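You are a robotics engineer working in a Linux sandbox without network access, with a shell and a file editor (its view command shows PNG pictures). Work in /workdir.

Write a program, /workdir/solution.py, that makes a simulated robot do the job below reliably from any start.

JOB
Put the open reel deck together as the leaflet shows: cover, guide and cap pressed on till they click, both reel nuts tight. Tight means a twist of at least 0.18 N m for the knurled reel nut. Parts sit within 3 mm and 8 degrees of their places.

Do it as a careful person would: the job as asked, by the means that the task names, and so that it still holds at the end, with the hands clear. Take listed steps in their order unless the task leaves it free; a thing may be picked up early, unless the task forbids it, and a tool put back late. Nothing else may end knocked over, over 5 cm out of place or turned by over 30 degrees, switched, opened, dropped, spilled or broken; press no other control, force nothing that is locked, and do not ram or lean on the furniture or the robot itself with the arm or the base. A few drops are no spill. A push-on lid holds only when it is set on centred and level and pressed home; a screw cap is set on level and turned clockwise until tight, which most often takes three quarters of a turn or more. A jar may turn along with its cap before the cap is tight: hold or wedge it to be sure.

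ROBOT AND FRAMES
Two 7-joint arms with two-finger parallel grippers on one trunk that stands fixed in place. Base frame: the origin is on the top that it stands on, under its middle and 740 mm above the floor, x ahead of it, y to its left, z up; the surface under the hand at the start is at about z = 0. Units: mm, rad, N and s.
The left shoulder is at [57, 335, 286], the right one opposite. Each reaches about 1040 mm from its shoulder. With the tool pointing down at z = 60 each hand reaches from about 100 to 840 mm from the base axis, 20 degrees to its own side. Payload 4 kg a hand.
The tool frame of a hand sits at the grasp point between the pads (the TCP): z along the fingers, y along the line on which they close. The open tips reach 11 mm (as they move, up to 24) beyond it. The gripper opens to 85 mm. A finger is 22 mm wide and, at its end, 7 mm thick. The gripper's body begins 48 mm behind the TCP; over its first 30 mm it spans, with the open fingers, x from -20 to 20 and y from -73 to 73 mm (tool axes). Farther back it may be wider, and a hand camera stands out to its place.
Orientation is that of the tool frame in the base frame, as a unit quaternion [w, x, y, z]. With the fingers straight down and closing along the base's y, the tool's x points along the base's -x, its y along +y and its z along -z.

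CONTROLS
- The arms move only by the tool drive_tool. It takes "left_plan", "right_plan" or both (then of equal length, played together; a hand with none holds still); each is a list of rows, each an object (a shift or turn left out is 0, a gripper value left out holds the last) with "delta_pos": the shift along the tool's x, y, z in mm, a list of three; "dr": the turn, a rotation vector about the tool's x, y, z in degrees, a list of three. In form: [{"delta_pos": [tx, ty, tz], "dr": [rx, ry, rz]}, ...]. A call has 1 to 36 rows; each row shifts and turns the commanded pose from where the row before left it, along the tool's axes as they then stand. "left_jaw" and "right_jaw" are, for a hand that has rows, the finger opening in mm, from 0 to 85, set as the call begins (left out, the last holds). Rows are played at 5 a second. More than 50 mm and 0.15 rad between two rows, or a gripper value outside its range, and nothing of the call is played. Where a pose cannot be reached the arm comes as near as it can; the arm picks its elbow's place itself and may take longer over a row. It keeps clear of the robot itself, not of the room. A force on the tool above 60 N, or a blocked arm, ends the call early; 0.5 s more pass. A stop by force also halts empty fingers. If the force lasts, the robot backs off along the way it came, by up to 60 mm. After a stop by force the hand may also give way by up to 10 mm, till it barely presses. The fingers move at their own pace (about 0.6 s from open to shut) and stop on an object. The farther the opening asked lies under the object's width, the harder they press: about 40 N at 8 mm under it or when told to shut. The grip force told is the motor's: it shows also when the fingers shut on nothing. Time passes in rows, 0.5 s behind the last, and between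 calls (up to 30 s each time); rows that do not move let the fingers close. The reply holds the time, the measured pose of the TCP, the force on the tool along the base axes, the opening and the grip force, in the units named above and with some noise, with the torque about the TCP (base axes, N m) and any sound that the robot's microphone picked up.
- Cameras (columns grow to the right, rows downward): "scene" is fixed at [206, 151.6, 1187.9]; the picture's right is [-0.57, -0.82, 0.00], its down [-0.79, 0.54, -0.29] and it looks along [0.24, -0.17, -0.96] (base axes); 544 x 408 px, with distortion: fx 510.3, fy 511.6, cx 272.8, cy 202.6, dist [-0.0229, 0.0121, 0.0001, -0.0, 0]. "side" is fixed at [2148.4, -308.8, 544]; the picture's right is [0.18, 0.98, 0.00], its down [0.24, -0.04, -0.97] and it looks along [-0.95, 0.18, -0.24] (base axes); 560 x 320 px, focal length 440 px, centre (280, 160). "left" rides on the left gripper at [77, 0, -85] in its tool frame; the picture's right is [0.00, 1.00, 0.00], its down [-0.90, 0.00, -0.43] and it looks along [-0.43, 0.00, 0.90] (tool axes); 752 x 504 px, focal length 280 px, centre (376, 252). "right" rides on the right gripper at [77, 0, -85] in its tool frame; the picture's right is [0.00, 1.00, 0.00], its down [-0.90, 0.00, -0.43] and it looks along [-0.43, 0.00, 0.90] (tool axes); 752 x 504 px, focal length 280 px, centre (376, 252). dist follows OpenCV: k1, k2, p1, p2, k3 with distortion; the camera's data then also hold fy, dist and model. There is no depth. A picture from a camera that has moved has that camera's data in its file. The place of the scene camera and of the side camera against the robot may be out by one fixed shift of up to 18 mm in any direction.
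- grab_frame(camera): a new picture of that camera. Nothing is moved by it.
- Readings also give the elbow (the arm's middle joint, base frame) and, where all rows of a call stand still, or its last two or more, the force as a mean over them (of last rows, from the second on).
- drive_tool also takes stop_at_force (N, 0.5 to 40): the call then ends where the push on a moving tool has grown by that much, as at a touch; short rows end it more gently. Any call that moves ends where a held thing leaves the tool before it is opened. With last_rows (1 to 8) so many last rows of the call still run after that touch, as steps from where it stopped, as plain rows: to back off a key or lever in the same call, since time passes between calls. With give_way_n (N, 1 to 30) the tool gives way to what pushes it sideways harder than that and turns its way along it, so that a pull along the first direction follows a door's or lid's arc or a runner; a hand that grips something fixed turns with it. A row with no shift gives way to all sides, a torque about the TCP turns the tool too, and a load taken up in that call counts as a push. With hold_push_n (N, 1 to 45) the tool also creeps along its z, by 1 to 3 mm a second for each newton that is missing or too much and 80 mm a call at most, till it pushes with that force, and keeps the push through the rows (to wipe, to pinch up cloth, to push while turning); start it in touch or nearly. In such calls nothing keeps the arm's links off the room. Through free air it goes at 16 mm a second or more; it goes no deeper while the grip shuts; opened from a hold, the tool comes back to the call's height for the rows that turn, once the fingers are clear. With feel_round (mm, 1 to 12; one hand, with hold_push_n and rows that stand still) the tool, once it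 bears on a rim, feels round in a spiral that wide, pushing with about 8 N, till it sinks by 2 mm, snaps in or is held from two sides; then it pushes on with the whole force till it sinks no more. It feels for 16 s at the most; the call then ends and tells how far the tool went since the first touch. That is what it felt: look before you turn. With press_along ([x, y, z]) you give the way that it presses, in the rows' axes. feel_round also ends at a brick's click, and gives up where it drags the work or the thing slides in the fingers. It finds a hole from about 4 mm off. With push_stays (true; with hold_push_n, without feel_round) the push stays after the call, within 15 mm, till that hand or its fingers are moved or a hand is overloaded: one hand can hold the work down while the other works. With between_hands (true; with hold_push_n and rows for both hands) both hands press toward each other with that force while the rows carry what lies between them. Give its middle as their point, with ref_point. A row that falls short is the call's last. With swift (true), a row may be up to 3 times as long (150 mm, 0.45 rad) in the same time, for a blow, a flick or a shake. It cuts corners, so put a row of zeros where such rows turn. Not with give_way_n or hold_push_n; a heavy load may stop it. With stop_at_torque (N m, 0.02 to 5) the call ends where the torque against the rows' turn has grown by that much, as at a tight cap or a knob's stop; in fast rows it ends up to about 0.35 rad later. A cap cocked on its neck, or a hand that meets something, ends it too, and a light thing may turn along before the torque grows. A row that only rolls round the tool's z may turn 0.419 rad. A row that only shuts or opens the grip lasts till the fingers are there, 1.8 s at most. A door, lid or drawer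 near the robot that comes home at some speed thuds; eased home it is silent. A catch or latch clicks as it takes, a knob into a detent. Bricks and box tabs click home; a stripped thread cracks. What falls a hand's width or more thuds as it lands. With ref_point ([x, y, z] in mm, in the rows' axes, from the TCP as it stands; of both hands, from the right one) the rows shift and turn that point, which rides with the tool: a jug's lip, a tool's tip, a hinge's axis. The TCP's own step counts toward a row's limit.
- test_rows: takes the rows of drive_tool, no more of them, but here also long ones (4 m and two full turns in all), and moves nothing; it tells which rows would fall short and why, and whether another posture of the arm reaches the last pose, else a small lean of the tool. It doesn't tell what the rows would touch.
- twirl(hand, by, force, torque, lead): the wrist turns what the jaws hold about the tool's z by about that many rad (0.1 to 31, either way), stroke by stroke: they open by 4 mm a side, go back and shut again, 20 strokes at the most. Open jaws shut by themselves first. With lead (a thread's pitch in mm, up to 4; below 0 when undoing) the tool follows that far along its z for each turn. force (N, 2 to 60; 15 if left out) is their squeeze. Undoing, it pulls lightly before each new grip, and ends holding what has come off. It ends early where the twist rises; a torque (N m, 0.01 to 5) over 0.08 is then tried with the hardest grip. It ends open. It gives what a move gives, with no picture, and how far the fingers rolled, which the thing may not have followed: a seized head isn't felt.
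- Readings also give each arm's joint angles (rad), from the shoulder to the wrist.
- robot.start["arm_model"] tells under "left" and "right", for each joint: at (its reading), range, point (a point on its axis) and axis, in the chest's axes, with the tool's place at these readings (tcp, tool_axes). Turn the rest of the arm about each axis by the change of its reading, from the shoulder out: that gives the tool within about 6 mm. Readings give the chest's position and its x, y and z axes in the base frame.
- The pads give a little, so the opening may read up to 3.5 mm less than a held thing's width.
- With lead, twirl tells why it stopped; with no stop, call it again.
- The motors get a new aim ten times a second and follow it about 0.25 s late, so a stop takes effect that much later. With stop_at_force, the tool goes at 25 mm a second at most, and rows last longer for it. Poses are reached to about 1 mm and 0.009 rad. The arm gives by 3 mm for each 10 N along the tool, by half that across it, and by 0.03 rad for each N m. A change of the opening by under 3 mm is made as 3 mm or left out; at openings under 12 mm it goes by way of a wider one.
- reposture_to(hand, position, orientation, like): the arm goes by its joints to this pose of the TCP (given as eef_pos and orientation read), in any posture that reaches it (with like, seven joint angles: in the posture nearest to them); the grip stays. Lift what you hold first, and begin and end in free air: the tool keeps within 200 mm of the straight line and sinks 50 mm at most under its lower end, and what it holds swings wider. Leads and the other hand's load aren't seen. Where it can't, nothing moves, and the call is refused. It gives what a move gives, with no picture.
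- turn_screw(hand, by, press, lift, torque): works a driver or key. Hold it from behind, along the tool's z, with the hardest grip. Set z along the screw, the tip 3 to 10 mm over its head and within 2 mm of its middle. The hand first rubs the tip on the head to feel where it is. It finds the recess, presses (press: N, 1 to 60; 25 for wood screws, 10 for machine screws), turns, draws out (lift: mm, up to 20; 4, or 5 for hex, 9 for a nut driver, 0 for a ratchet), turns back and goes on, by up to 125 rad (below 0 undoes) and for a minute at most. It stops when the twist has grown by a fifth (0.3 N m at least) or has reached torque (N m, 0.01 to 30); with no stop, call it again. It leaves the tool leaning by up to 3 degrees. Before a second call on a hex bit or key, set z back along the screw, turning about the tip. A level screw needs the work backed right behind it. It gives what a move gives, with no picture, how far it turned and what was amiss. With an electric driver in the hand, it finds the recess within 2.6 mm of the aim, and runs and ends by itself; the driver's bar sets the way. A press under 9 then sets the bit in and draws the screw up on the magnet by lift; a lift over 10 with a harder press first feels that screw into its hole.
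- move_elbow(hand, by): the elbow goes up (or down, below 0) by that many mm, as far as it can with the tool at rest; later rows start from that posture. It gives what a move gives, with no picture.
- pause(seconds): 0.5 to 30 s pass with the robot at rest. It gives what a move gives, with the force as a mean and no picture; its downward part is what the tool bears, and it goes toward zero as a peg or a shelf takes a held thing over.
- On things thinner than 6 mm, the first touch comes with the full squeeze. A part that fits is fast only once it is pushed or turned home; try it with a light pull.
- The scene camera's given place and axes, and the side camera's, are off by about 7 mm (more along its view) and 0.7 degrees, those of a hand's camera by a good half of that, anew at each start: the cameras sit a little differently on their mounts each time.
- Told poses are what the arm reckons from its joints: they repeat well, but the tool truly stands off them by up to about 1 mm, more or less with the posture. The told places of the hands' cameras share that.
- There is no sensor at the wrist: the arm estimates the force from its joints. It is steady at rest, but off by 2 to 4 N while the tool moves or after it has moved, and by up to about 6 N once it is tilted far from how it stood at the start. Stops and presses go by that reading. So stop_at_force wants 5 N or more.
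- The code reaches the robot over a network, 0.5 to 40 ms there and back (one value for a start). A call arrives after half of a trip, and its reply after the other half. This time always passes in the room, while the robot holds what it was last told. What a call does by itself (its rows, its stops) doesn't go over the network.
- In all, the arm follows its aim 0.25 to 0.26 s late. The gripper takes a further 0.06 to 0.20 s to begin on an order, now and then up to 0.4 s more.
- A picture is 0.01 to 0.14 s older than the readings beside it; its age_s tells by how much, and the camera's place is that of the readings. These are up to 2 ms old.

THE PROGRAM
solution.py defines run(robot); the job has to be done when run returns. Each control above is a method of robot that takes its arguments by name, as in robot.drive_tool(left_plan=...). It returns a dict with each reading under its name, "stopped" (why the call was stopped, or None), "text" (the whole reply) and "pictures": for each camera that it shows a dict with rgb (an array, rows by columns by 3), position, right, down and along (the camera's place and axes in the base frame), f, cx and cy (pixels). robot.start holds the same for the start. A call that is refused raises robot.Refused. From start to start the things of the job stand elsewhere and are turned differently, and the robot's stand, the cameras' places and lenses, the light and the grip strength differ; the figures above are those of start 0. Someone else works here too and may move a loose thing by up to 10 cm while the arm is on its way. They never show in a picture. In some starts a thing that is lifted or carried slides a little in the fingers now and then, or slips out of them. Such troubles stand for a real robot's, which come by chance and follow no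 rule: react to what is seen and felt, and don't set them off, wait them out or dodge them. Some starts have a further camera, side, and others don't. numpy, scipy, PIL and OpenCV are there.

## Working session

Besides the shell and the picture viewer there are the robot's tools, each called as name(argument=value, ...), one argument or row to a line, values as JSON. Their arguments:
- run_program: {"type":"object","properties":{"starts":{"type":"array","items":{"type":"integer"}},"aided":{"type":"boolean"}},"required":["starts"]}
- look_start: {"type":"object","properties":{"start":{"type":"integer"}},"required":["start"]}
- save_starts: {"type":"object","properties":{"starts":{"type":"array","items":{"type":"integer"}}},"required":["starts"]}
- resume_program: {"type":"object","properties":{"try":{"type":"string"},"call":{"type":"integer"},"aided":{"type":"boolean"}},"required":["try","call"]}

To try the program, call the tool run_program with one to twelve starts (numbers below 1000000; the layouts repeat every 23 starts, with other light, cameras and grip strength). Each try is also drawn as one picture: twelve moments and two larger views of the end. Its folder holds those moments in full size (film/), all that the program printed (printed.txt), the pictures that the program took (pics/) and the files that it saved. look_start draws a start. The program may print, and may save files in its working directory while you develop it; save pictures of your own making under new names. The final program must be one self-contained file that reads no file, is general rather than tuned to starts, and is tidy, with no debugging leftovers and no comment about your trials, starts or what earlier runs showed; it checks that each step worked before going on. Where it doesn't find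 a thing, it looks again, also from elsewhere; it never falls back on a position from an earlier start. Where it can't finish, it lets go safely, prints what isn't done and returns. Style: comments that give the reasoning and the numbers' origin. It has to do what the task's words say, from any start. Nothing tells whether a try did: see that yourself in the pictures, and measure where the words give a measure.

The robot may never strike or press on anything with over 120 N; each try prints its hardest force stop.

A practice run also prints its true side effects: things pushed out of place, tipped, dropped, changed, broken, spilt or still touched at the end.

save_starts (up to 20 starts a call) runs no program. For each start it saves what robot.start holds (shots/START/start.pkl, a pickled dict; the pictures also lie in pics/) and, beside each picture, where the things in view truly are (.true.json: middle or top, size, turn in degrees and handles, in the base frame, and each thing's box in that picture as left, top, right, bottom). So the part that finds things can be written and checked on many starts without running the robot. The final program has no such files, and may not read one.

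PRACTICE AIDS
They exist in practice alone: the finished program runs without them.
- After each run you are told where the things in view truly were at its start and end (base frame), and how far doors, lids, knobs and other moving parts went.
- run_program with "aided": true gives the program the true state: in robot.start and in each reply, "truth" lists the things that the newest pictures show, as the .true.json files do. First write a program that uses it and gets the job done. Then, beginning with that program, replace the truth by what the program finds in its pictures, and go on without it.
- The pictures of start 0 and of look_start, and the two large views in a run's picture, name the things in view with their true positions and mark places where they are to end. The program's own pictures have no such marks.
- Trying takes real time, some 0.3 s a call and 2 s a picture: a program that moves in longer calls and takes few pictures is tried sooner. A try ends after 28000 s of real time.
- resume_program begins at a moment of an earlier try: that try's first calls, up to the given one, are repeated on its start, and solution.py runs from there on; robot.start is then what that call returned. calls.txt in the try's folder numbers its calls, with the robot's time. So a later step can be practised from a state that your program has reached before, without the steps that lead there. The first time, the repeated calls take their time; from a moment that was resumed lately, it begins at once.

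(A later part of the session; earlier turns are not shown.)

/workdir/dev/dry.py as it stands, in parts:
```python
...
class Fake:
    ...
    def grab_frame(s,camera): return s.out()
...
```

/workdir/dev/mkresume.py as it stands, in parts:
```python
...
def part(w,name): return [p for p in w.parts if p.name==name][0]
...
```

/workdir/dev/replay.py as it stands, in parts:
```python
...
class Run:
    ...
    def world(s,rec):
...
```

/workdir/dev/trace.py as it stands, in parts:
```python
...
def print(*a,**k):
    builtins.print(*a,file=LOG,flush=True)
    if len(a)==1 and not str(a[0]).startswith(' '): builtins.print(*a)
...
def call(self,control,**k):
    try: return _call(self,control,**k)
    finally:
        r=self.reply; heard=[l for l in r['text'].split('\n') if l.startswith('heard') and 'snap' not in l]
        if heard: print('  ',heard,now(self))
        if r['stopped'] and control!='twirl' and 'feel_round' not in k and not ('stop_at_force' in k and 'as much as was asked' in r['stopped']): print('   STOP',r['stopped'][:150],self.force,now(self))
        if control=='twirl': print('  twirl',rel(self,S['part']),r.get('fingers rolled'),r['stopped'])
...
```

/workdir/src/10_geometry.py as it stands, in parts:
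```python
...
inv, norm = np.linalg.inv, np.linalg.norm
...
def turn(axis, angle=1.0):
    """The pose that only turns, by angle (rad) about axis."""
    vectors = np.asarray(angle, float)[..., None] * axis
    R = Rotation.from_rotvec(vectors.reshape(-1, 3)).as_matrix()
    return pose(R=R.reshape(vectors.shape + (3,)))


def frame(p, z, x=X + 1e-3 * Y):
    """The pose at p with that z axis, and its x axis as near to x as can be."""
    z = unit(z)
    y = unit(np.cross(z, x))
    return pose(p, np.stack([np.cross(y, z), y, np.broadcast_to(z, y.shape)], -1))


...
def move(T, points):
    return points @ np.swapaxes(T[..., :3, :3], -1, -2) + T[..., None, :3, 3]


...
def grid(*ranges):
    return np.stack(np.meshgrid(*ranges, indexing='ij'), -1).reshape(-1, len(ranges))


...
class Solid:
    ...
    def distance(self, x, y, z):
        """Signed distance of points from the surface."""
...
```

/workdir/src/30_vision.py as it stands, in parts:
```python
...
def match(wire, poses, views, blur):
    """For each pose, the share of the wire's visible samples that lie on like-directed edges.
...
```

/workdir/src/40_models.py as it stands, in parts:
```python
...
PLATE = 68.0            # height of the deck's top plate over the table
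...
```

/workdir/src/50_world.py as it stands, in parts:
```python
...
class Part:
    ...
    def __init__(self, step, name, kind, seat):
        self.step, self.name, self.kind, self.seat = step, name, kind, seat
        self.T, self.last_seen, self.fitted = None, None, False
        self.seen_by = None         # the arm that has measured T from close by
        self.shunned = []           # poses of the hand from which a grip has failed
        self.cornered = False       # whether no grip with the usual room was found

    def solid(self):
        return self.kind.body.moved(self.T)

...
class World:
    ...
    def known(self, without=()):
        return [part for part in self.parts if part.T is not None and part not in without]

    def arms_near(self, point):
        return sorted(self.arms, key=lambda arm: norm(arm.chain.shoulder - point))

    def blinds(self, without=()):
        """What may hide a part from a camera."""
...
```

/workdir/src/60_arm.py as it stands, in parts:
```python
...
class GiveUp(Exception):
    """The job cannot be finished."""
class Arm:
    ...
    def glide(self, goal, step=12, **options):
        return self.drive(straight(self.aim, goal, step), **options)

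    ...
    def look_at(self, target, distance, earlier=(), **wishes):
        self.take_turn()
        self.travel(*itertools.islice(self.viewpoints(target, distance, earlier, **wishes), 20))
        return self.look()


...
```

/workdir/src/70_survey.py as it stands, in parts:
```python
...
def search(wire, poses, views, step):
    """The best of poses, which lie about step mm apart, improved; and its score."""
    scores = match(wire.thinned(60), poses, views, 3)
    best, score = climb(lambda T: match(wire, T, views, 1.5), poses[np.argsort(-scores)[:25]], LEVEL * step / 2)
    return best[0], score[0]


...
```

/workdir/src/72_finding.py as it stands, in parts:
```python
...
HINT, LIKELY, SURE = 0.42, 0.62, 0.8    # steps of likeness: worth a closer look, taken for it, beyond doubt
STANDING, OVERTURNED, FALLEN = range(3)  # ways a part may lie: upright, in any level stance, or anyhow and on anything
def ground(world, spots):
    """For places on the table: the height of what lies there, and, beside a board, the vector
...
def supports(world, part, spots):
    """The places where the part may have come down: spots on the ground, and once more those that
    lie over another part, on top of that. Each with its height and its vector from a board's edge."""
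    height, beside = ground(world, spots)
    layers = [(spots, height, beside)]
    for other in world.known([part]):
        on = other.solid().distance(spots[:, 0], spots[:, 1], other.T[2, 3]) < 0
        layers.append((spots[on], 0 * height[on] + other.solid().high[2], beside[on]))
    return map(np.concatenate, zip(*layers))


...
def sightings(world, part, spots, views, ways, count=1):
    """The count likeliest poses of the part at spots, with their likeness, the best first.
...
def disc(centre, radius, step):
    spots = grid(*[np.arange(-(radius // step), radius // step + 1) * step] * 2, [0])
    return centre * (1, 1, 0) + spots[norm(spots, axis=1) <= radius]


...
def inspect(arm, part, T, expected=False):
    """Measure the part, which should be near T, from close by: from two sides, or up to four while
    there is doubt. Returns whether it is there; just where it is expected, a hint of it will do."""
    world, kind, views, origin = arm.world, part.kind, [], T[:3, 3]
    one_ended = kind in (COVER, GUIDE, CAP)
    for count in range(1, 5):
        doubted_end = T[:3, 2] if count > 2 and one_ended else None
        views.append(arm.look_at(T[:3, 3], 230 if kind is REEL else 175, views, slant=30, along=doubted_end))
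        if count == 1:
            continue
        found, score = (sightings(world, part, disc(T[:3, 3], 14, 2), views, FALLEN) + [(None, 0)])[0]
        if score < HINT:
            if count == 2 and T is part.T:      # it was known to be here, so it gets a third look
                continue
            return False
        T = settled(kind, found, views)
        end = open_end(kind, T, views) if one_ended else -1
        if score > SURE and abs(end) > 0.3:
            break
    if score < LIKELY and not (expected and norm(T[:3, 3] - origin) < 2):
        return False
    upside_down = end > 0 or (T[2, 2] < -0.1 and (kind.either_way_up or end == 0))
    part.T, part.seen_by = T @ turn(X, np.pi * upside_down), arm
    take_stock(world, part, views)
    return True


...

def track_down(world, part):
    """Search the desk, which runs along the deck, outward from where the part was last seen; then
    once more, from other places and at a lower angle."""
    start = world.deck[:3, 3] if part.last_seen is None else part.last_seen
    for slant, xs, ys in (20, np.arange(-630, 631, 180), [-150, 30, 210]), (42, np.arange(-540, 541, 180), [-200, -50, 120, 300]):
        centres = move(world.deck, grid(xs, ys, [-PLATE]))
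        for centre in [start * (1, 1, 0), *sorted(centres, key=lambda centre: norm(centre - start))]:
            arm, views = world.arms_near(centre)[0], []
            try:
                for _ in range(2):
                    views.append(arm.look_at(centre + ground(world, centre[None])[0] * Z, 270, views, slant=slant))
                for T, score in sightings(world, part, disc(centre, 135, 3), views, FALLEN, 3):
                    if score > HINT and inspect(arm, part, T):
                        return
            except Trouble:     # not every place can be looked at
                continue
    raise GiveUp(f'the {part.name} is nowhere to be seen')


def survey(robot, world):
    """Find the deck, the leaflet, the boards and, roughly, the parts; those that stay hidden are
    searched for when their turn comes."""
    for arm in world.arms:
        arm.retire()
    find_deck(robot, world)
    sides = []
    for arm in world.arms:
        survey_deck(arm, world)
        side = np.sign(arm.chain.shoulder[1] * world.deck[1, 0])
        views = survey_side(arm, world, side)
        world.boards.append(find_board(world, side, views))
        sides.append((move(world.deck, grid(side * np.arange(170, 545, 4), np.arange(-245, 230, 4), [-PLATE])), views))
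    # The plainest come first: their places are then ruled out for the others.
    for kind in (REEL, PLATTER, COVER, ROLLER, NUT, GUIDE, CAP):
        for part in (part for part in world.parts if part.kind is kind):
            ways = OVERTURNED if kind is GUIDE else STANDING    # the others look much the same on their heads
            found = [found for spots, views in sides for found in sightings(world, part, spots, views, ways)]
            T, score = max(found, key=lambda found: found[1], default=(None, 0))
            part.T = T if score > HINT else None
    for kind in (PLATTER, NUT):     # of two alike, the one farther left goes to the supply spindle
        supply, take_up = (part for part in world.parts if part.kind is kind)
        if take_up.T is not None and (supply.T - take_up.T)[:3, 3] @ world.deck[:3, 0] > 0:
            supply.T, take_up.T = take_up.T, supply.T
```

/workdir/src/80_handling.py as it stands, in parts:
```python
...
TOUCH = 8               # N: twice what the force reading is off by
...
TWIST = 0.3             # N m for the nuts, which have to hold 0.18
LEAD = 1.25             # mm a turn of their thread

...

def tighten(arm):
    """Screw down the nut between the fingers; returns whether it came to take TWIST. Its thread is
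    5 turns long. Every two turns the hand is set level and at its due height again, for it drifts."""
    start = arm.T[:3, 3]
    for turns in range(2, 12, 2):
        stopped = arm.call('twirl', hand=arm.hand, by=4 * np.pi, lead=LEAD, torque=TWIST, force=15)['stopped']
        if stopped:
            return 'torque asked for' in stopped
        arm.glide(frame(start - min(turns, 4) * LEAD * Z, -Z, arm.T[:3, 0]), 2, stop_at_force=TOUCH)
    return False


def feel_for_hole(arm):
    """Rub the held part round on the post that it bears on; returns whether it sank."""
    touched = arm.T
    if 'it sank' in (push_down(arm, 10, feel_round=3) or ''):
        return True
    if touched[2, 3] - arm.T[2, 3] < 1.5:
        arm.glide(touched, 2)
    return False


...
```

```bash
cd /workdir && python3 - <<'E'
import re
p='src/72_finding.py'; s=open(p).read()
s=s.replace('''    for other in world.known([part]):
        poses = poses[other.solid().distance(*poses[:, :3, 3].T) > 3]
    if not len(poses):''','''    for solid in world.blinds([part]):      # not inside another thing, such as the leaflet with its drawings
        poses = poses[solid.distance(*poses[:, :3, 3].T) > 3]
    if not len(poses):''')
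a=s.index('def track_down'); b=s.index('def survey(')
s=s[:a]+'''def look_round(world, part, centre, slant):
    """The poses within 135 mm of centre that are worth a closer look for the part."""
    arm, views = world.arms_near(centre)[0], []
    target = centre * (1, 1, 0) + ground(world, centre[None])[0] * Z
    try:
        for _ in range(2):
            views.append(arm.look_at(target, 270, views, slant=slant))
    except Trouble:     # not every place can be looked at
        return []
    return [T for T, score in sightings(world, part, disc(centre, 135, 3), views, FALLEN, 3) if score > HINT]


def clues(world, part):
    """Yields poses at which a lost part may be: round where it was last seen, where else the survey
    had a hint of it, and then all over the desk, which runs along the deck, outward from that
    place; that twice, the second time from other places and at a lower angle."""
    start = world.deck[:3, 3] if part.last_seen is None else part.last_seen
    for slant, xs, ys in ((20, np.arange(-630, 631, 180), [-150, 30, 210]),
                          (42, np.arange(-540, 541, 180), [-200, -50, 120, 300])):
        yield from look_round(world, part, start, slant)
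        while part.hints:
            yield part.hints.pop(0)
        for centre in sorted(move(world.deck, grid(xs, ys, [-PLATE])), key=lambda centre: norm(centre - start)):
            yield from look_round(world, part, centre, slant)


def track_down(world, part):
    for T in clues(world, part):
        with contextlib.suppress(Trouble):
            if inspect(world.arms_near(T[:3, 3])[0], part, T):
                return
    raise GiveUp(f'the {part.name} is nowhere to be seen')


'''+s[b:]
s=s.replace('''            found = [found for spots, views in sides for found in sightings(world, part, spots, views, ways)]
            T, score = max(found, key=lambda found: found[1], default=(None, 0))
            part.T = T if score > HINT else None
''','''            found = sorted((found for spots, views in sides for found in sightings(world, part, spots, views, ways, 3)),
                           key=lambda found: -found[1])
            part.hints = [T for T, score in found if score > 0.3]     # a half hidden part scores that low
            if found and found[0][1] > HINT:
                part.T = part.hints.pop(0)
''')
s=s.replace('''    part.T, part.seen_by = T @ turn(X, np.pi * upside_down), arm
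''','''    part.T, part.seen_by, part.hints = T @ turn(X, np.pi * upside_down), arm, []
''')
open(p,'w').write(s)
p='src/50_world.py'; s=open(p).read()
s=s.replace('''        self.seen_by = None         # the arm''','''        self.hints = []             # other poses at which the survey may have seen it
        self.seen_by = None         # the arm''')
open(p,'w').write(s)
E
cat src/10_geometry.py src/20_robot_model.py
```

```text
import collections
import functools
import itertools
import re

import cv2
import numpy as np
from scipy.spatial.transform import Rotation

# ---------------------------------------------------------------------------
# Geometry. A pose is a 4 x 4 matrix; most helpers also take stacks of them.
# ---------------------------------------------------------------------------

X, Y, Z = np.eye(3)
DEG = np.pi / 180
inv, norm = np.linalg.inv, np.linalg.norm


def unit(v):
    return v / (norm(v, axis=-1, keepdims=True) + 1e-12)


def pose(p=(0, 0, 0), R=np.eye(3)):
    p = np.asarray(p, float)
    T = np.zeros(np.broadcast_shapes(p.shape[:-1], R.shape[:-2]) + (4, 4))
    T[..., :3, :3], T[..., :3, 3], T[..., 3, 3] = R, p, 1
    return T


def turn(axis, angle=1.0):
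    """The pose that only turns, by angle (rad) about axis."""
    vectors = np.asarray(angle, float)[..., None] * axis
    R = Rotation.from_rotvec(vectors.reshape(-1, 3)).as_matrix()
    return pose(R=R.reshape(vectors.shape + (3,)))


def frame(p, z, x=X + 1e-3 * Y):
    """The pose at p with that z axis, and its x axis as near to x as can be."""
    z = unit(z)
    y = unit(np.cross(z, x))
    return pose(p, np.stack([np.cross(y, z), y, np.broadcast_to(z, y.shape)], -1))


def nudge(T, step):
    """T shifted by step[:3] and turned by step[3:] about its own origin, in base axes."""
    return pose(T[..., :3, 3] + step[..., :3], turn(step[..., 3:])[..., :3, :3] @ T[..., :3, :3])


def move(T, points):
    return points @ np.swapaxes(T[..., :3, :3], -1, -2) + T[..., None, :3, 3]


def place(T, *point):
    return T[:3, :3] @ np.array(point, float) + T[:3, 3]


def rotvec(T):
    return cv2.Rodrigues(np.ascontiguousarray(T[:3, :3]))[0].ravel()


def gap(A, B):
    """Distance (mm) and angle (rad) between two poses."""
    return norm(A[:3, 3] - B[:3, 3]), norm(rotvec(inv(A) @ B))


def straight(A, B, step, angle=0.12):
    """Poses on the straight way from A (left out) to B, at most step mm and angle rad apart."""
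    distance, twist = gap(A, B)
    n = int(np.ceil(max(distance / step, twist / angle, 1)))
    share = np.arange(1, n + 1)[:, None] / n
    return list(nudge(A, share * np.r_[B[:3, 3] - A[:3, 3], rotvec(B @ inv(A))]))


def grid(*ranges):
    return np.stack(np.meshgrid(*ranges, indexing='ij'), -1).reshape(-1, len(ranges))


def cheapest(cost):
    """The indices of the finite costs, the least first."""
    return np.argsort(cost)[:np.isfinite(cost).sum()]


class Solid:
    """A box, or a cylinder about its z axis: for clearances and for what hides what."""

    def __init__(self, T, half, is_round=False):
        self.T, self.half, self.is_round = T, np.asarray(half, float), is_round
        extent = np.abs(T[:3, :3]) @ self.half
        self.low, self.high, self.inward = T[:3, 3] - extent, T[:3, 3] + extent, inv(T)[:3].tolist()

    def moved(self, T):
        return Solid(T @ self.T, self.half, self.is_round)

    def distance(self, x, y, z):
        """Signed distance of points from the surface."""
        local = [a * x + b * y + c * z + d for a, b, c, d in self.inward]
        half = self.half.tolist()
        if self.is_round:
            over = [np.sqrt(local[0] ** 2 + local[1] ** 2) - half[0], np.abs(local[2]) - half[2]]
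        else:
            over = [np.abs(c) - h for c, h in zip(local, half)]
        return np.sqrt(sum(np.maximum(d, 0) ** 2 for d in over)) + np.minimum(functools.reduce(np.maximum, over), 0)

    def entry(self, origin, rays):
        """The multiple of each ray at which it enters the solid; inf where it misses."""
        o, d = (origin - self.T[:3, 3]) @ self.T[:3, :3], rays @ self.T[:3, :3] + 1e-9
        a, b = (-self.half - o) / d, (self.half - o) / d
        near, far = np.minimum(a, b).max(-1), np.maximum(a, b).min(-1)
        if self.is_round:
            flat = d[..., 0] ** 2 + d[..., 1] ** 2
            middle = -(d[..., :2] @ o[:2]) / flat
            square = middle ** 2 - (o[:2] @ o[:2] - self.half[0] ** 2) / flat
            chord = np.sqrt(np.maximum(square, 0))
            near, far = np.maximum(near, middle - chord), np.minimum(far, middle + chord)
        return np.where((near < far) & (far > 0), near, np.inf)

    def skin(self, step):
        """Points on the surface, about step apart."""
        ticks = [np.linspace(-h, h, int(np.ceil(2 * h / step)) + 1) for h in self.half]
        points = grid(*ticks)
        points = points[np.isclose(np.abs(points), self.half).any(1)]
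        if self.is_round:
            flat = points[:, :2]
            flat *= (np.abs(flat).max(1) / (norm(flat, axis=1) + 1e-9))[:, None]
        return move(self.T, points)


def box(x0, x1, y0, y1, z0, z1):
    low, high = np.array([x0, y0, z0], float), np.array([x1, y1, z1], float)
    return Solid(pose((low + high) / 2), np.abs(high - low) / 2)


def rod(x, y, radius, z0, z1):
    return Solid(pose((x, y, (z0 + z1) / 2)), (radius, radius, abs(z1 - z0) / 2), True)


def link(y0, z0, y1, z1, half_x, half_thickness):
    """A bar across x that runs from one point of the y-z plane to another."""
    a, b = np.array([0, y0, z0], float), np.array([0, y1, z1], float)
    return Solid(frame((a + b) / 2, b - a, X), (half_x, half_thickness, norm(b - a) / 2))


def clearance(balls, solids, enough=16.0):
    """Least room between balls (x, y, z, radius in the last axis) and solids, per set of balls;
    room beyond enough isn't measured."""
    sets = balls.reshape(-1, *balls.shape[-2:])
    x, y, z, radii = np.ascontiguousarray(np.moveaxis(sets, -1, 0), np.float32)
    low = np.stack([(c - radii).min(1) for c in (x, y, z)], 1) - enough
    high = np.stack([(c + radii).max(1) for c in (x, y, z)], 1) + enough
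    room = np.full(len(sets), float(enough))
    for solid in solids:
        near = np.flatnonzero(((solid.high > low) & (solid.low < high)).all(1))
        if len(near):
            room[near] = np.minimum(room[near], (solid.distance(x[near], y[near], z[near]) - radii[near]).min(1))
    return room.reshape(balls.shape[:-2])


def balls_at(T, balls):
    points = move(T, balls[:, :3])
    return np.concatenate([points, np.broadcast_to(balls[:, 3:], points.shape[:-1] + (1,))], -1)


def as_balls(points, radius=0.0):
    return np.column_stack([points, np.full(len(points), radius)])


# ---------------------------------------------------------------------------
# The robot's own shape and kinematics.
# ---------------------------------------------------------------------------

CAMERA_IN_TOOL = frame((77, 0, -85), np.array([-0.43, 0, 0.903]), Y)
WRIST = 309.5           # from the wrist's centre to the TCP, by the arm model
REACH = (262, 700)      # shoulder to wrist: the elbow's range allows 243 to 735
FULL_REACH = 724        # where it has to be: the elbow is then still bent by 20 degrees
JOINT_MARGIN = 0.04


def tip(width):
    """How far the finger tips reach beyond the TCP: they swing on 57.5 mm links, 11 to 24 mm."""
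    return np.sqrt(57.5 ** 2 - (width / 2 - 5.5) ** 2) - 33


def finger_solids(width):
    """Each finger's pad, carrier, inner link and outer links at that opening, and the palm."""
    h, t = width / 2, tip(width)
    solids = []
    for s in (1, -1):
        solids += [box(-11, 11, s * h, s * (h + 7.5), t - 38, t),
                   link(s * (h + 7.5), t - 9, s * (h + 24), t - 51, 13.5, 7),
                   link(s * (h + 7), t - 42, s * 13, -80, 19.5, 7),
                   link(s * (h + 24), t - 46, s * (55 + width / 8), -74, 19.5, 8)]
    return solids + [box(-20, 20, -30, 30, -80, -50)]


@functools.lru_cache(None)
def hand_balls(width):
    """The whole hand as balls in the tool frame: fine on the fingers, coarse behind them."""
    pads = [s.skin(6 if s.half[0] < 15 else 13) for s in finger_solids(width)]
    knuckles = [(0, y, -92, 24) for y in (-42, 0, 42)]
    body = [(0, 0, z, 46) for z in range(-120, -311, -27)]
    cameras = [(77, 0, -88, 31), (55, 0, -115, 26), (60, 26, -170, 30), (60, -26, -170, 30)]
    return np.vstack([as_balls(np.vstack(pads)), knuckles, body, cameras])


class Chain:
    """Forward and inverse kinematics of one arm, from robot.start['arm_model']."""

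    def __init__(self, start, hand):
        model = start['arm_model'][hand]
        chest = pose(start['chest position'], np.array(start['chest axes'], float).T)
        self.zero, self.limits = np.array(model['at']), np.array(model['range'])
        self.points = move(chest, np.array(model['point']))
        self.axes = unit(np.array(model['axis']) @ chest[:3, :3].T)
        tool_axes = np.array(model['tool_axes'])
        self.tool = chest @ frame(model['tcp'], tool_axes[2], tool_axes[0])
        self.shoulder = np.array([*self.points[0, :2], self.points[1, 2]])
        self.twists = np.zeros((7, 4, 4))
        self.twists[:, :3, :3] = np.cross(np.eye(3), self.axes[:, None])
        self.twists[:, :3, 3] = np.cross(self.points, self.axes)
        self.squares = self.twists @ self.twists

    def forward(self, q):
        """The tool's pose, and a point and the axis of each joint."""
        a = (q - self.zero)[:, None, None]
        T = np.eye(4) + np.sin(a) * self.twists + (1 - np.cos(a)) * self.squares
        for i in range(1, 7):
            T[i] = T[i - 1] @ T[i]
        points = (T[:, :3, :3] @ self.points[..., None])[..., 0] + T[:, :3, 3]
        return T[6] @ self.tool, points, (T[:, :3, :3] @ self.axes[..., None])[..., 0]

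    def solve(self, goal, q, afresh=False):
        """Joints for goal by least motion from q, as drive_tool picks them; None if there are none.
        Afresh, the elbow stays straight up and the hand's roll may go either way round."""
        for _ in range(40):
            T, points, axes = self.forward(q)
            error = np.r_[(goal[:3, 3] - T[:3, 3]) / 300, rotvec(goal @ inv(T))]
            if norm(error) < 1e-3:
                if afresh:
                    q[6] = (q[6] + np.pi) % (2 * np.pi) - np.pi
                inside = np.abs(q - self.limits.mean(1)) < np.ptp(self.limits, axis=1) / 2 - JOINT_MARGIN
                return q if inside.all() else None
            J = np.vstack([np.cross(axes, T[:3, 3] - points).T / 300, axes.T])
            if afresh:
                J[:, 2] = 0
            step = J.T @ np.linalg.solve(J @ J.T + 5e-4 * np.eye(6), error)
            q = q + step * min(1, 0.3 / (np.abs(step).max() + 1e-9))
        return None

    def reach(self, T):
        """The vector from the shoulder to the wrist for tool poses T."""
        return T[..., :3, 3] - WRIST * T[..., :3, 2] - self.shoulder

    def posture(self, goal):
        """Joints for goal with the elbow straight up; None if there are none."""
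        out = self.reach(goal)
        if not REACH[0] - 8 < norm(out) < FULL_REACH + 4:
            return None
        q = np.array([np.arctan2(out[1], out[0]) * self.axes[0, 2], 0.6, 0, 1.5, 0, 1.0, 0])
        T, _, axes = self.forward(q)
        q[6] = rotvec(goal @ inv(T)) @ axes[6]
        return self.solve(goal, q, afresh=True)

    def link_balls(self, q):
        """Upper arm and forearm as balls; their housings are up to 110 mm thick."""
        _, points, _ = self.forward(q)
        return as_balls(np.vstack([np.linspace(points[1], points[3], 12)[2:],
                                   np.linspace(points[3], points[5], 8)[1:]]), 55)
```

```bash
cd /workdir && sed -i 's/^import collections$/import collections\nimport contextlib/' src/10_geometry.py && cat dev/b_twist.py; ls runs/025_start59; cut -c1-200 runs/025_start59/printed.txt | head -50; grep -h twirl runs/026_start6[58]/log.txt | cut -c1-200
```

```text
def body(robot):
    w=restore(robot); R,L=w.arms
    for name,arm,sign in (('supply nut',R,1),('take-up nut',L,-1)):
        p=part(w,name); p.T=arm.deck@p.seat.T; S['part']=p
        arm.take_turn(); inspect(arm,p,p.T)
        top=pose(p.T[:3,3]+(8.5-9+tip(25))*Z)
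        poses=top@turn(Z,np.arange(0,360,30)*DEG)@turn(Y,np.pi)
        cost=strain(arm,poses)+crowding(poses,jaw_balls(25,37),w.obstacles(arm,[p]))-0.4*(poses[:,:3,0]*unit(arm.chain.reach(poses)*(1,1,0))).sum(1)
        arm.grip(37); arm.travel(*(backed_off(poses[i],25) for i in cheapest(cost)))
        arm.glide(backed_off(arm.aim,-25),3,stop_at_force=TOUCH); arm.shut(); T0=arm.T
        out=[]
        for k in range(26):
            arm.drive([arm.aim@turn(Z,sign*0.008)]*3)
            out.append(f"{rotvec(inv(T0)@arm.T)[2]:.3f}:{arm.reply[arm.hand+'_ft_torque'][2]:.2f}")
            if k==15: arm.drive([arm.aim@turn(Z,sign*0.02*i) for i in range(1,8)])
        print(f'{name} {sign} '+' '.join(out))
        arm.release(37)
calls.txt
film
film.png
log.txt
pics
printed.txt
solution.py
trace.pkl
supply nut 1 0.011:-0.08 0.015:-0.08 0.023:-0.08 0.031:-0.08 0.037:-0.15 0.048:-0.21 0.058:-0.15 0.066:-0.19 0.074:-0.23 0.081:-0.21 0.089:-0.20 0.097:-0.17 0.105:-0.12 0.115:-0.10 0.126:-0.25 0.136:-
take-up nut -1 -0.002:-0.23 -0.006:-0.30 -0.020:-0.14 -0.023:-0.10 -0.029:-0.19 -0.041:-0.27 -0.053:-0.24 -0.053:-0.20 -0.068:-0.42 -0.076:-0.20 -0.080:-0.14 -0.088:-0.12 -0.095:-0.05 -0.111:-0.20 -0.
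cpu 5 pics 4
  twirl [-0.3  0.3  3.5] F [-0.9  0.6  1.4] 12.566 None
  twirl [-0.3  0.1  1.1] F [-0.1  0.1  2.2] 12.566 None
  twirl [ 0.6 -1.7 -0.3] F [-1.5 -0.2  2.2] 11.868 it turns too hard, or the strokes slip, at about 0.29 N m
  twirl [-0.2 -0.2  6.3] F [-1.3  0.2  1.7] 0.384 the twist at the wrist rose to the torque asked for
  twirl [0.5 0.9 2.9] F [-0.8 -0.1  0.7] 12.566 None
  twirl [-0.3  0.9  0.6] F [-1.4 -1.1  0.9] 12.566 None
  twirl [-0.4  1.  -1.2] F [-1.9 -1.5  2.3] 12.566 None
  twirl [-0.7  1.1  0.9] F [-1.9 -0.7  1.8] 0.471 the twist at the wrist rose to the torque asked for
  twirl [ 0.2 -1.2  5. ] F [ 0.  -1.1  2.5] 12.566 None
  twirl [ 0.5 -0.9  2.2] F [ 1.2 -2.   0.8] 12.566 None
  twirl [ 0.8 -1.   0.5] F [ 0.1 -1.1  2.4] 12.566 None
  twirl [ 0.3 -0.7  1.8] F [-0.3 -1.4  1.1] 0.017 the twist at the wrist rose to the torque asked for
  twirl [-0.5  0.9  3.1] F [-0.3 -1.5  0.9] 12.566 None
  twirl [-0.2 -0.1  0.2] F [-0.7 -0.6  0.4] 12.566 None
  twirl [-0.4 -0.1 -1.6] F [ 0.6 -0.5  0.6] 12.566 None
  twirl [-0.4  2.3 -0.6] F [-0.1 -0.9  0.1] 0.017 the twist at the wrist rose to the torque asked for
```

```bash
cd /workdir && cut -c190-500 runs/025_start59/printed.txt; cat > dev/r4.py <<'E'
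import re,glob,collections,numpy as np
out=[]
for f in sorted(glob.glob('runs/01[89]*/log.txt')+glob.glob('runs/026*/log.txt')):
    seq=[]
    for l in open(f):
        m=re.match(r'  twirl .*\] (\S+) (.*)',l)
        if m:
            seq.append(float(m[1]))
            if m[2]!='None': out.append((round(sum(seq),2),seq[-1],m[2][:9]+m[2][-9:]*('slip' in m[2]),f.split('/')[1][9:])); seq=[]
print(sorted(out))
E
python3 dev/r4.py; grep -n twirl runs/026_start65/calls.txt | head -3 | cut -c1-300
```

```text
.25 0.136:-0.25 0.272:-0.06 0.280:0.17 0.290:0.01 0.296:0.06 0.304:0.09 0.312:0.10 0.322:0.08 0.332:0.12 0.336:0.00 0.346:-0.08
1:-0.20 -0.113:-0.13 -0.125:-0.12 -0.277:0.02 -0.279:0.02 -0.289:-0.14 -0.297:-0.07 -0.303:-0.13 -0.311:-0.30 -0.316:-0.16 -0.324:-0.25 -0.335:-0.22 -0.342:-0.26

[(0.38, 0.384, 'the twist', '65'), (37.0, 11.868, 'it turns  0.29 N m', '65'), (37.07, 11.938, 'the twist', '23'), (37.23, 12.095, 'the twist', '41'), (37.72, 0.017, 'the twist', '39'), (37.72, 0.017, 'the twist', '68'), (37.72, 0.017, 'the twist', '68'), (37.73, 0.035, 'the twist', '24'), (37.73, 0.035, 'the twist', '24'), (37.73, 0.035, 'the twist', '26'), (37.73, 0.035, 'the twist', '26'), (37.73, 0.035, 'the twist', '29'), (37.73, 0.035, 'the twist', '30'), (37.73, 0.035, 'the twist', '30'), (37.73, 0.035, 'the twist', '31'), (37.73, 0.035, 'the twist', '33'), (37.73, 0.035, 'the twist', '37'), (37.73, 0.035, 'the twist', '38'), (37.73, 0.035, 'the twist', '41'), (37.73, 0.035, 'the twist', '61'), (37.73, 0.035, 'the twist', '62'), (37.73, 0.035, 'the twist', '62'), (37.84, 0.14, 'the twist', '59'), (37.89, 0.192, 'the twist', '23'), (37.89, 0.192, 'the twist', '27'), (37.89, 0.192, 'the twist', '29'), (37.89, 0.192, 'the twist', '31'), (37.89, 0.192, 'the twist', '35'), (37.89,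 0.192, 'the twist', '37'), (37.89, 0.192, 'the twist', '42'), (37.89, 0.192, 'the twist', '82'), (37.89, 0.192, 'the twist', '82'), (37.91, 0.209, 'the twist', '33'), (38.0, 0.297, 'the twist', '25'), (38.0, 0.297, 'the twist', '35'), (38.0, 0.297, 'the twist', '38'), (38.0, 0.297, 'the twist', '42'), (38.0, 0.297, 'the twist', '61'), (38.07, 0.367, 'the twist', '39'), (38.17, 0.471, 'the twist', '65'), (38.24, 0.541, 'the twist', '43'), (38.24, 0.541, 'the twist', '43'), (38.64, 0.942, 'the twist', '27'), (39.36, 1.658, 'the twist', '25'), (39.41, 1.71, 'the twist', '59')]
340:340 822.9 s twirl
342:342 882.0 s twirl
344:344 949.3 s twirl
```

```bash
cd /workdir && grep -n -B1 -A1 twirl runs/026_start68/calls.txt | cut -c1-60 | tr '\n' ';'; grep -n "nut:" runs/026_start68/log.txt; cat > solution.py <<'E'
def run(robot):
    hand='right'
    def nut():
        r=robot.grab_frame(camera=hand); p=r[hand+'_eef_pos'] if hand+'_eef_pos' in r else None
        c=[t for t in r['truth'] if t['name']=='knurled reel nut' and t['centre'][2]>95]
        return [(t['yaw'],t['centre'][2]) for t in c]
    print('begin',nut())
    for k in range(16):
        r=robot.twirl(hand=hand,by=1.0,lead=1.25,torque=0.07,force=15)
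        print(k,r.get('fingers rolled'),r['stopped'],nut())
        if r['stopped']: break
    for torque in (0.07,0.12,0.18,0.24,0.3,0.3,0.4,0.4,0.5,0.5,0.7):
        r=robot.twirl(hand=hand,by=2.0,lead=1.25,torque=torque,force=15)
        print(torque,r.get('fingers rolled'),r['stopped'],nut(),[l for l in r['text'].split('\n') if l.startswith('heard')])
E
```

```text
383-383 887.2 s drive_tool;384:384 936.3 s twirl;385-385 937.0 s drive_tool;386:386 995.6 s twirl;387-387 996.3 s drive_tool;388:388 1054.8 s twirl;389-389 1055.5 s drive_tool;390:390 1076.6 s twirl;391-391 1077.9 s drive_tool;--;423-423 1148.6 s drive_tool;424:424 1196.8 s twirl;425-425 1197.5 s drive_tool;426:426 1255.2 s twirl;427-427 1256.1 s drive_tool;428:428 1313.7 s twirl;429-429 1314.6 s drive_tool;430:430 1326.4 s twirl;431-431 1327.7 s drive_tool;81:supply nut: right seat pitch 0 w 25/41 cost 2
92:take-up nut: left seat pitch 0 w 25/41 cost 1
```

resume_program(
  try="026_start68",
  call=387,
  aided=true,
)

```text
start 68: the program ran to its end; ended at 1361 s after 49 calls; force stops 0; side effects: none; picture: runs/027_start68/film.png
truly, at the start (base frame, mm): open reel deck middle [489.0, 27.0, 53.0], turned 50.0 degrees; reel platter middle [258.0, -336.0, 14.0], turned 171.0 degrees; silver tape reel middle [212.0, -149.0, 50.0], turned 26.0 degrees; reel platter middle [778.0, 321.0, 12.0], turned 34.0 degrees; empty red reel middle [654.0, 279.0, 50.0], turned 65.0 degrees; rubber pinch roller middle [890.0, 172.0, 7.0], turned 92.0 degrees; knurled reel nut middle [221.0, -85.0, 18.0], turned -50.0 degrees; knurled reel nut middle [722.0, 128.0, 18.0], turned -78.0 degrees; roller cap middle [152.0, -301.0, 7.0], turned -66.0 degrees; brass tape guide middle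 [344.0, -122.0, 12.0], turned 137.0 degrees; head cover middle [781.0, 65.0, 19.0], turned -92.0 degrees; reel deck leaflet middle [218.0, 239.0, 133.0], turned 39.0 degrees; reel board middle [266.0, -201.0, 27.0], turned 46.0 degrees; roller board middle [707.0, 226.0, 27.0], turned 45.0 degrees
truly, at the end (base frame, mm): open reel deck middle [489.0, 27.0, 53.0], turned 50.0 degrees; reel platter middle [401.0, -4.0, 77.0], turned -154.0 degrees; silver tape reel middle [400.0, -4.0, 90.0], turned 50.0 degrees; reel platter middle [503.0, 119.0, 77.0], turned 148.0 degrees; empty red reel middle [503.0, 119.0, 90.0], turned 170.0 degrees; rubber pinch roller middle [589.0, 45.0, 77.0], turned 131.0 degrees; knurled reel nut middle [401.0, -4.0, 104.0], turned -114.0 degrees; knurled reel nut middle [722.0, 128.0, 18.0], turned -78.0 degrees; roller cap middle [589.0, 45.0, 91.0], turned -135.0 degrees; brass tape guide middle [479.0, -76.0, 79.0], turned -162.0 degrees; head cover middle [531.0, -8.0, 80.0], turned 50.0 degrees; reel board middle [266.0, -201.0, 27.0], turned 46.0 degrees; reel deck leaflet middle [218.0, 239.0, 133.0], turned 39.0 degrees; roller board middle [707.0, 226.0, 27.0], turned 45.0 degrees; red synth plug middle [53.0, -202.0, 7.0], turned 45.0 degrees; blue synth lead middle [624.0, 533.0, 2.0]
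begin [(-87.0, 106.0)]
0 0.995 None [(-144.0, 106.0)]
1 0.995 None [(159.0, 106.0)]
2 0.995 None [(101.0, 106.0)]
3 0.995 None [(44.0, 106.0)]
4 0.995 None [(-14.0, 106.0)]
5 0.995 None [(-71.0, 106.0)]
6 0.995 None [(-128.0, 105.0)]
7 0.995 None [(175.0, 105.0)]
8 0.995 None [(117.0, 105.0)]
9 0.995 None [(61.0, 105.0)]
10 0.995 None [(3.0, 105.0)]
11 0.995 None [(-54.0, 105.0)]
12 0.367 the twist at the wrist rose to the torque asked for [(-77.0, 104.0)]
0.07 0.035 the twist at the wrist rose to the torque asked for [(-81.0, 104.0)] []
0.12 0.035 the twist at the wrist rose to the torque asked for [(-85.0, 104.0)] []
0.18 0.035 the twist at the wrist rose to the torque asked for [(-89.0, 104.0)] []
0.24 0.035 the twist at the wrist rose to the torque asked for [(-96.0, 104.0)] []
0.3 0.017 the twist at the wrist rose to the torque asked for [(-105.0, 104.0)] []
0.3 0.035 the twist at the wrist rose to the torque asked for [(-111.0, 104.0)] []
0.4 2.007 None [(-112.0, 104.0)] []
0.4 0.035 the twist at the wrist rose to the torque asked for [(-112.0, 104.0)] []
0.5 2.007 None [(-113.0, 104.0)] []
0.5 2.007 None [(-113.0, 104.0)] []
0.7 2.007 None [(-114.0, 104.0)] []
```

```bash
cd /workdir && python3 - <<'E'
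p='src/80_handling.py'; s=open(p).read()
a=s.index('def tighten'); b=s.index('def feel_for_hole')
s=s[:a]+'''def tighten(arm):
    """Screw down the nut between the fingers; returns whether it came to be tight. Its thread is
    6 turns long. Every two turns the hand is set level and at its due height again, for it drifts.
    The twist reads noisily, so a stop is followed by another stroke to make sure."""
    def twirl(angle):
        return arm.call('twirl', hand=arm.hand, by=angle, lead=LEAD, torque=TWIST, force=15)['stopped']
    start = arm.T[:3, 3]
    for turns in range(2, 12, 2):
        if stopped := twirl(4 * np.pi):
            twirl(1)
            slip = re.search(r'slip, at about ([\\d.]+)', stopped)
            return float(slip[1]) > 0.8 * TWIST if slip else 'torque asked for' in stopped
        arm.glide(frame(start - min(turns, 5) * LEAD * Z, -Z, arm.T[:3, 0]), 2, stop_at_force=TOUCH)
    return False


'''+s[b:]
s=s.replace('LEAD = 1.25             # mm a turn','LEAD = 1.0              # mm a turn')
open(p,'w').write(s)
E
awk 'length>116{print FILENAME":"FNR": "length}' src/*.py | tr '\n' ' '; python3 -m pyflakes --version; python3 -m pycodestyle --version
```

```text
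src/30_vision.py:206: 122 src/40_models.py:92: 117 src/40_models.py:109: 118 src/50_world.py:66: 119 src/60_arm.py:206: 117 src/72_finding.py:8: 119 src/72_finding.py:15: 117 src/72_finding.py:102: 123 src/72_finding.py:107: 121 src/72_finding.py:153: 121 src/72_finding.py:286: 119 src/72_finding.py:291: 120 src/75_planning.py:31: 135 src/75_planning.py:35: 119 src/75_planning.py:65: 121 src/75_planning.py:100: 119 src/75_planning.py:115: 122 src/75_planning.py:119: 118 src/75_planning.py:169: 122 src/75_planning.py:171: 119 src/75_planning.py:172: 123 src/75_planning.py:188: 128 src/75_planning.py:218: 124 src/75_planning.py:245: 120 src/75_planning.py:249: 117 src/80_handling.py:108: 123 src/80_handling.py:110: 126 src/90_job.py:80: 120 
python3.13: No module named pyflakes
python3.13: No module named pycodestyle
```

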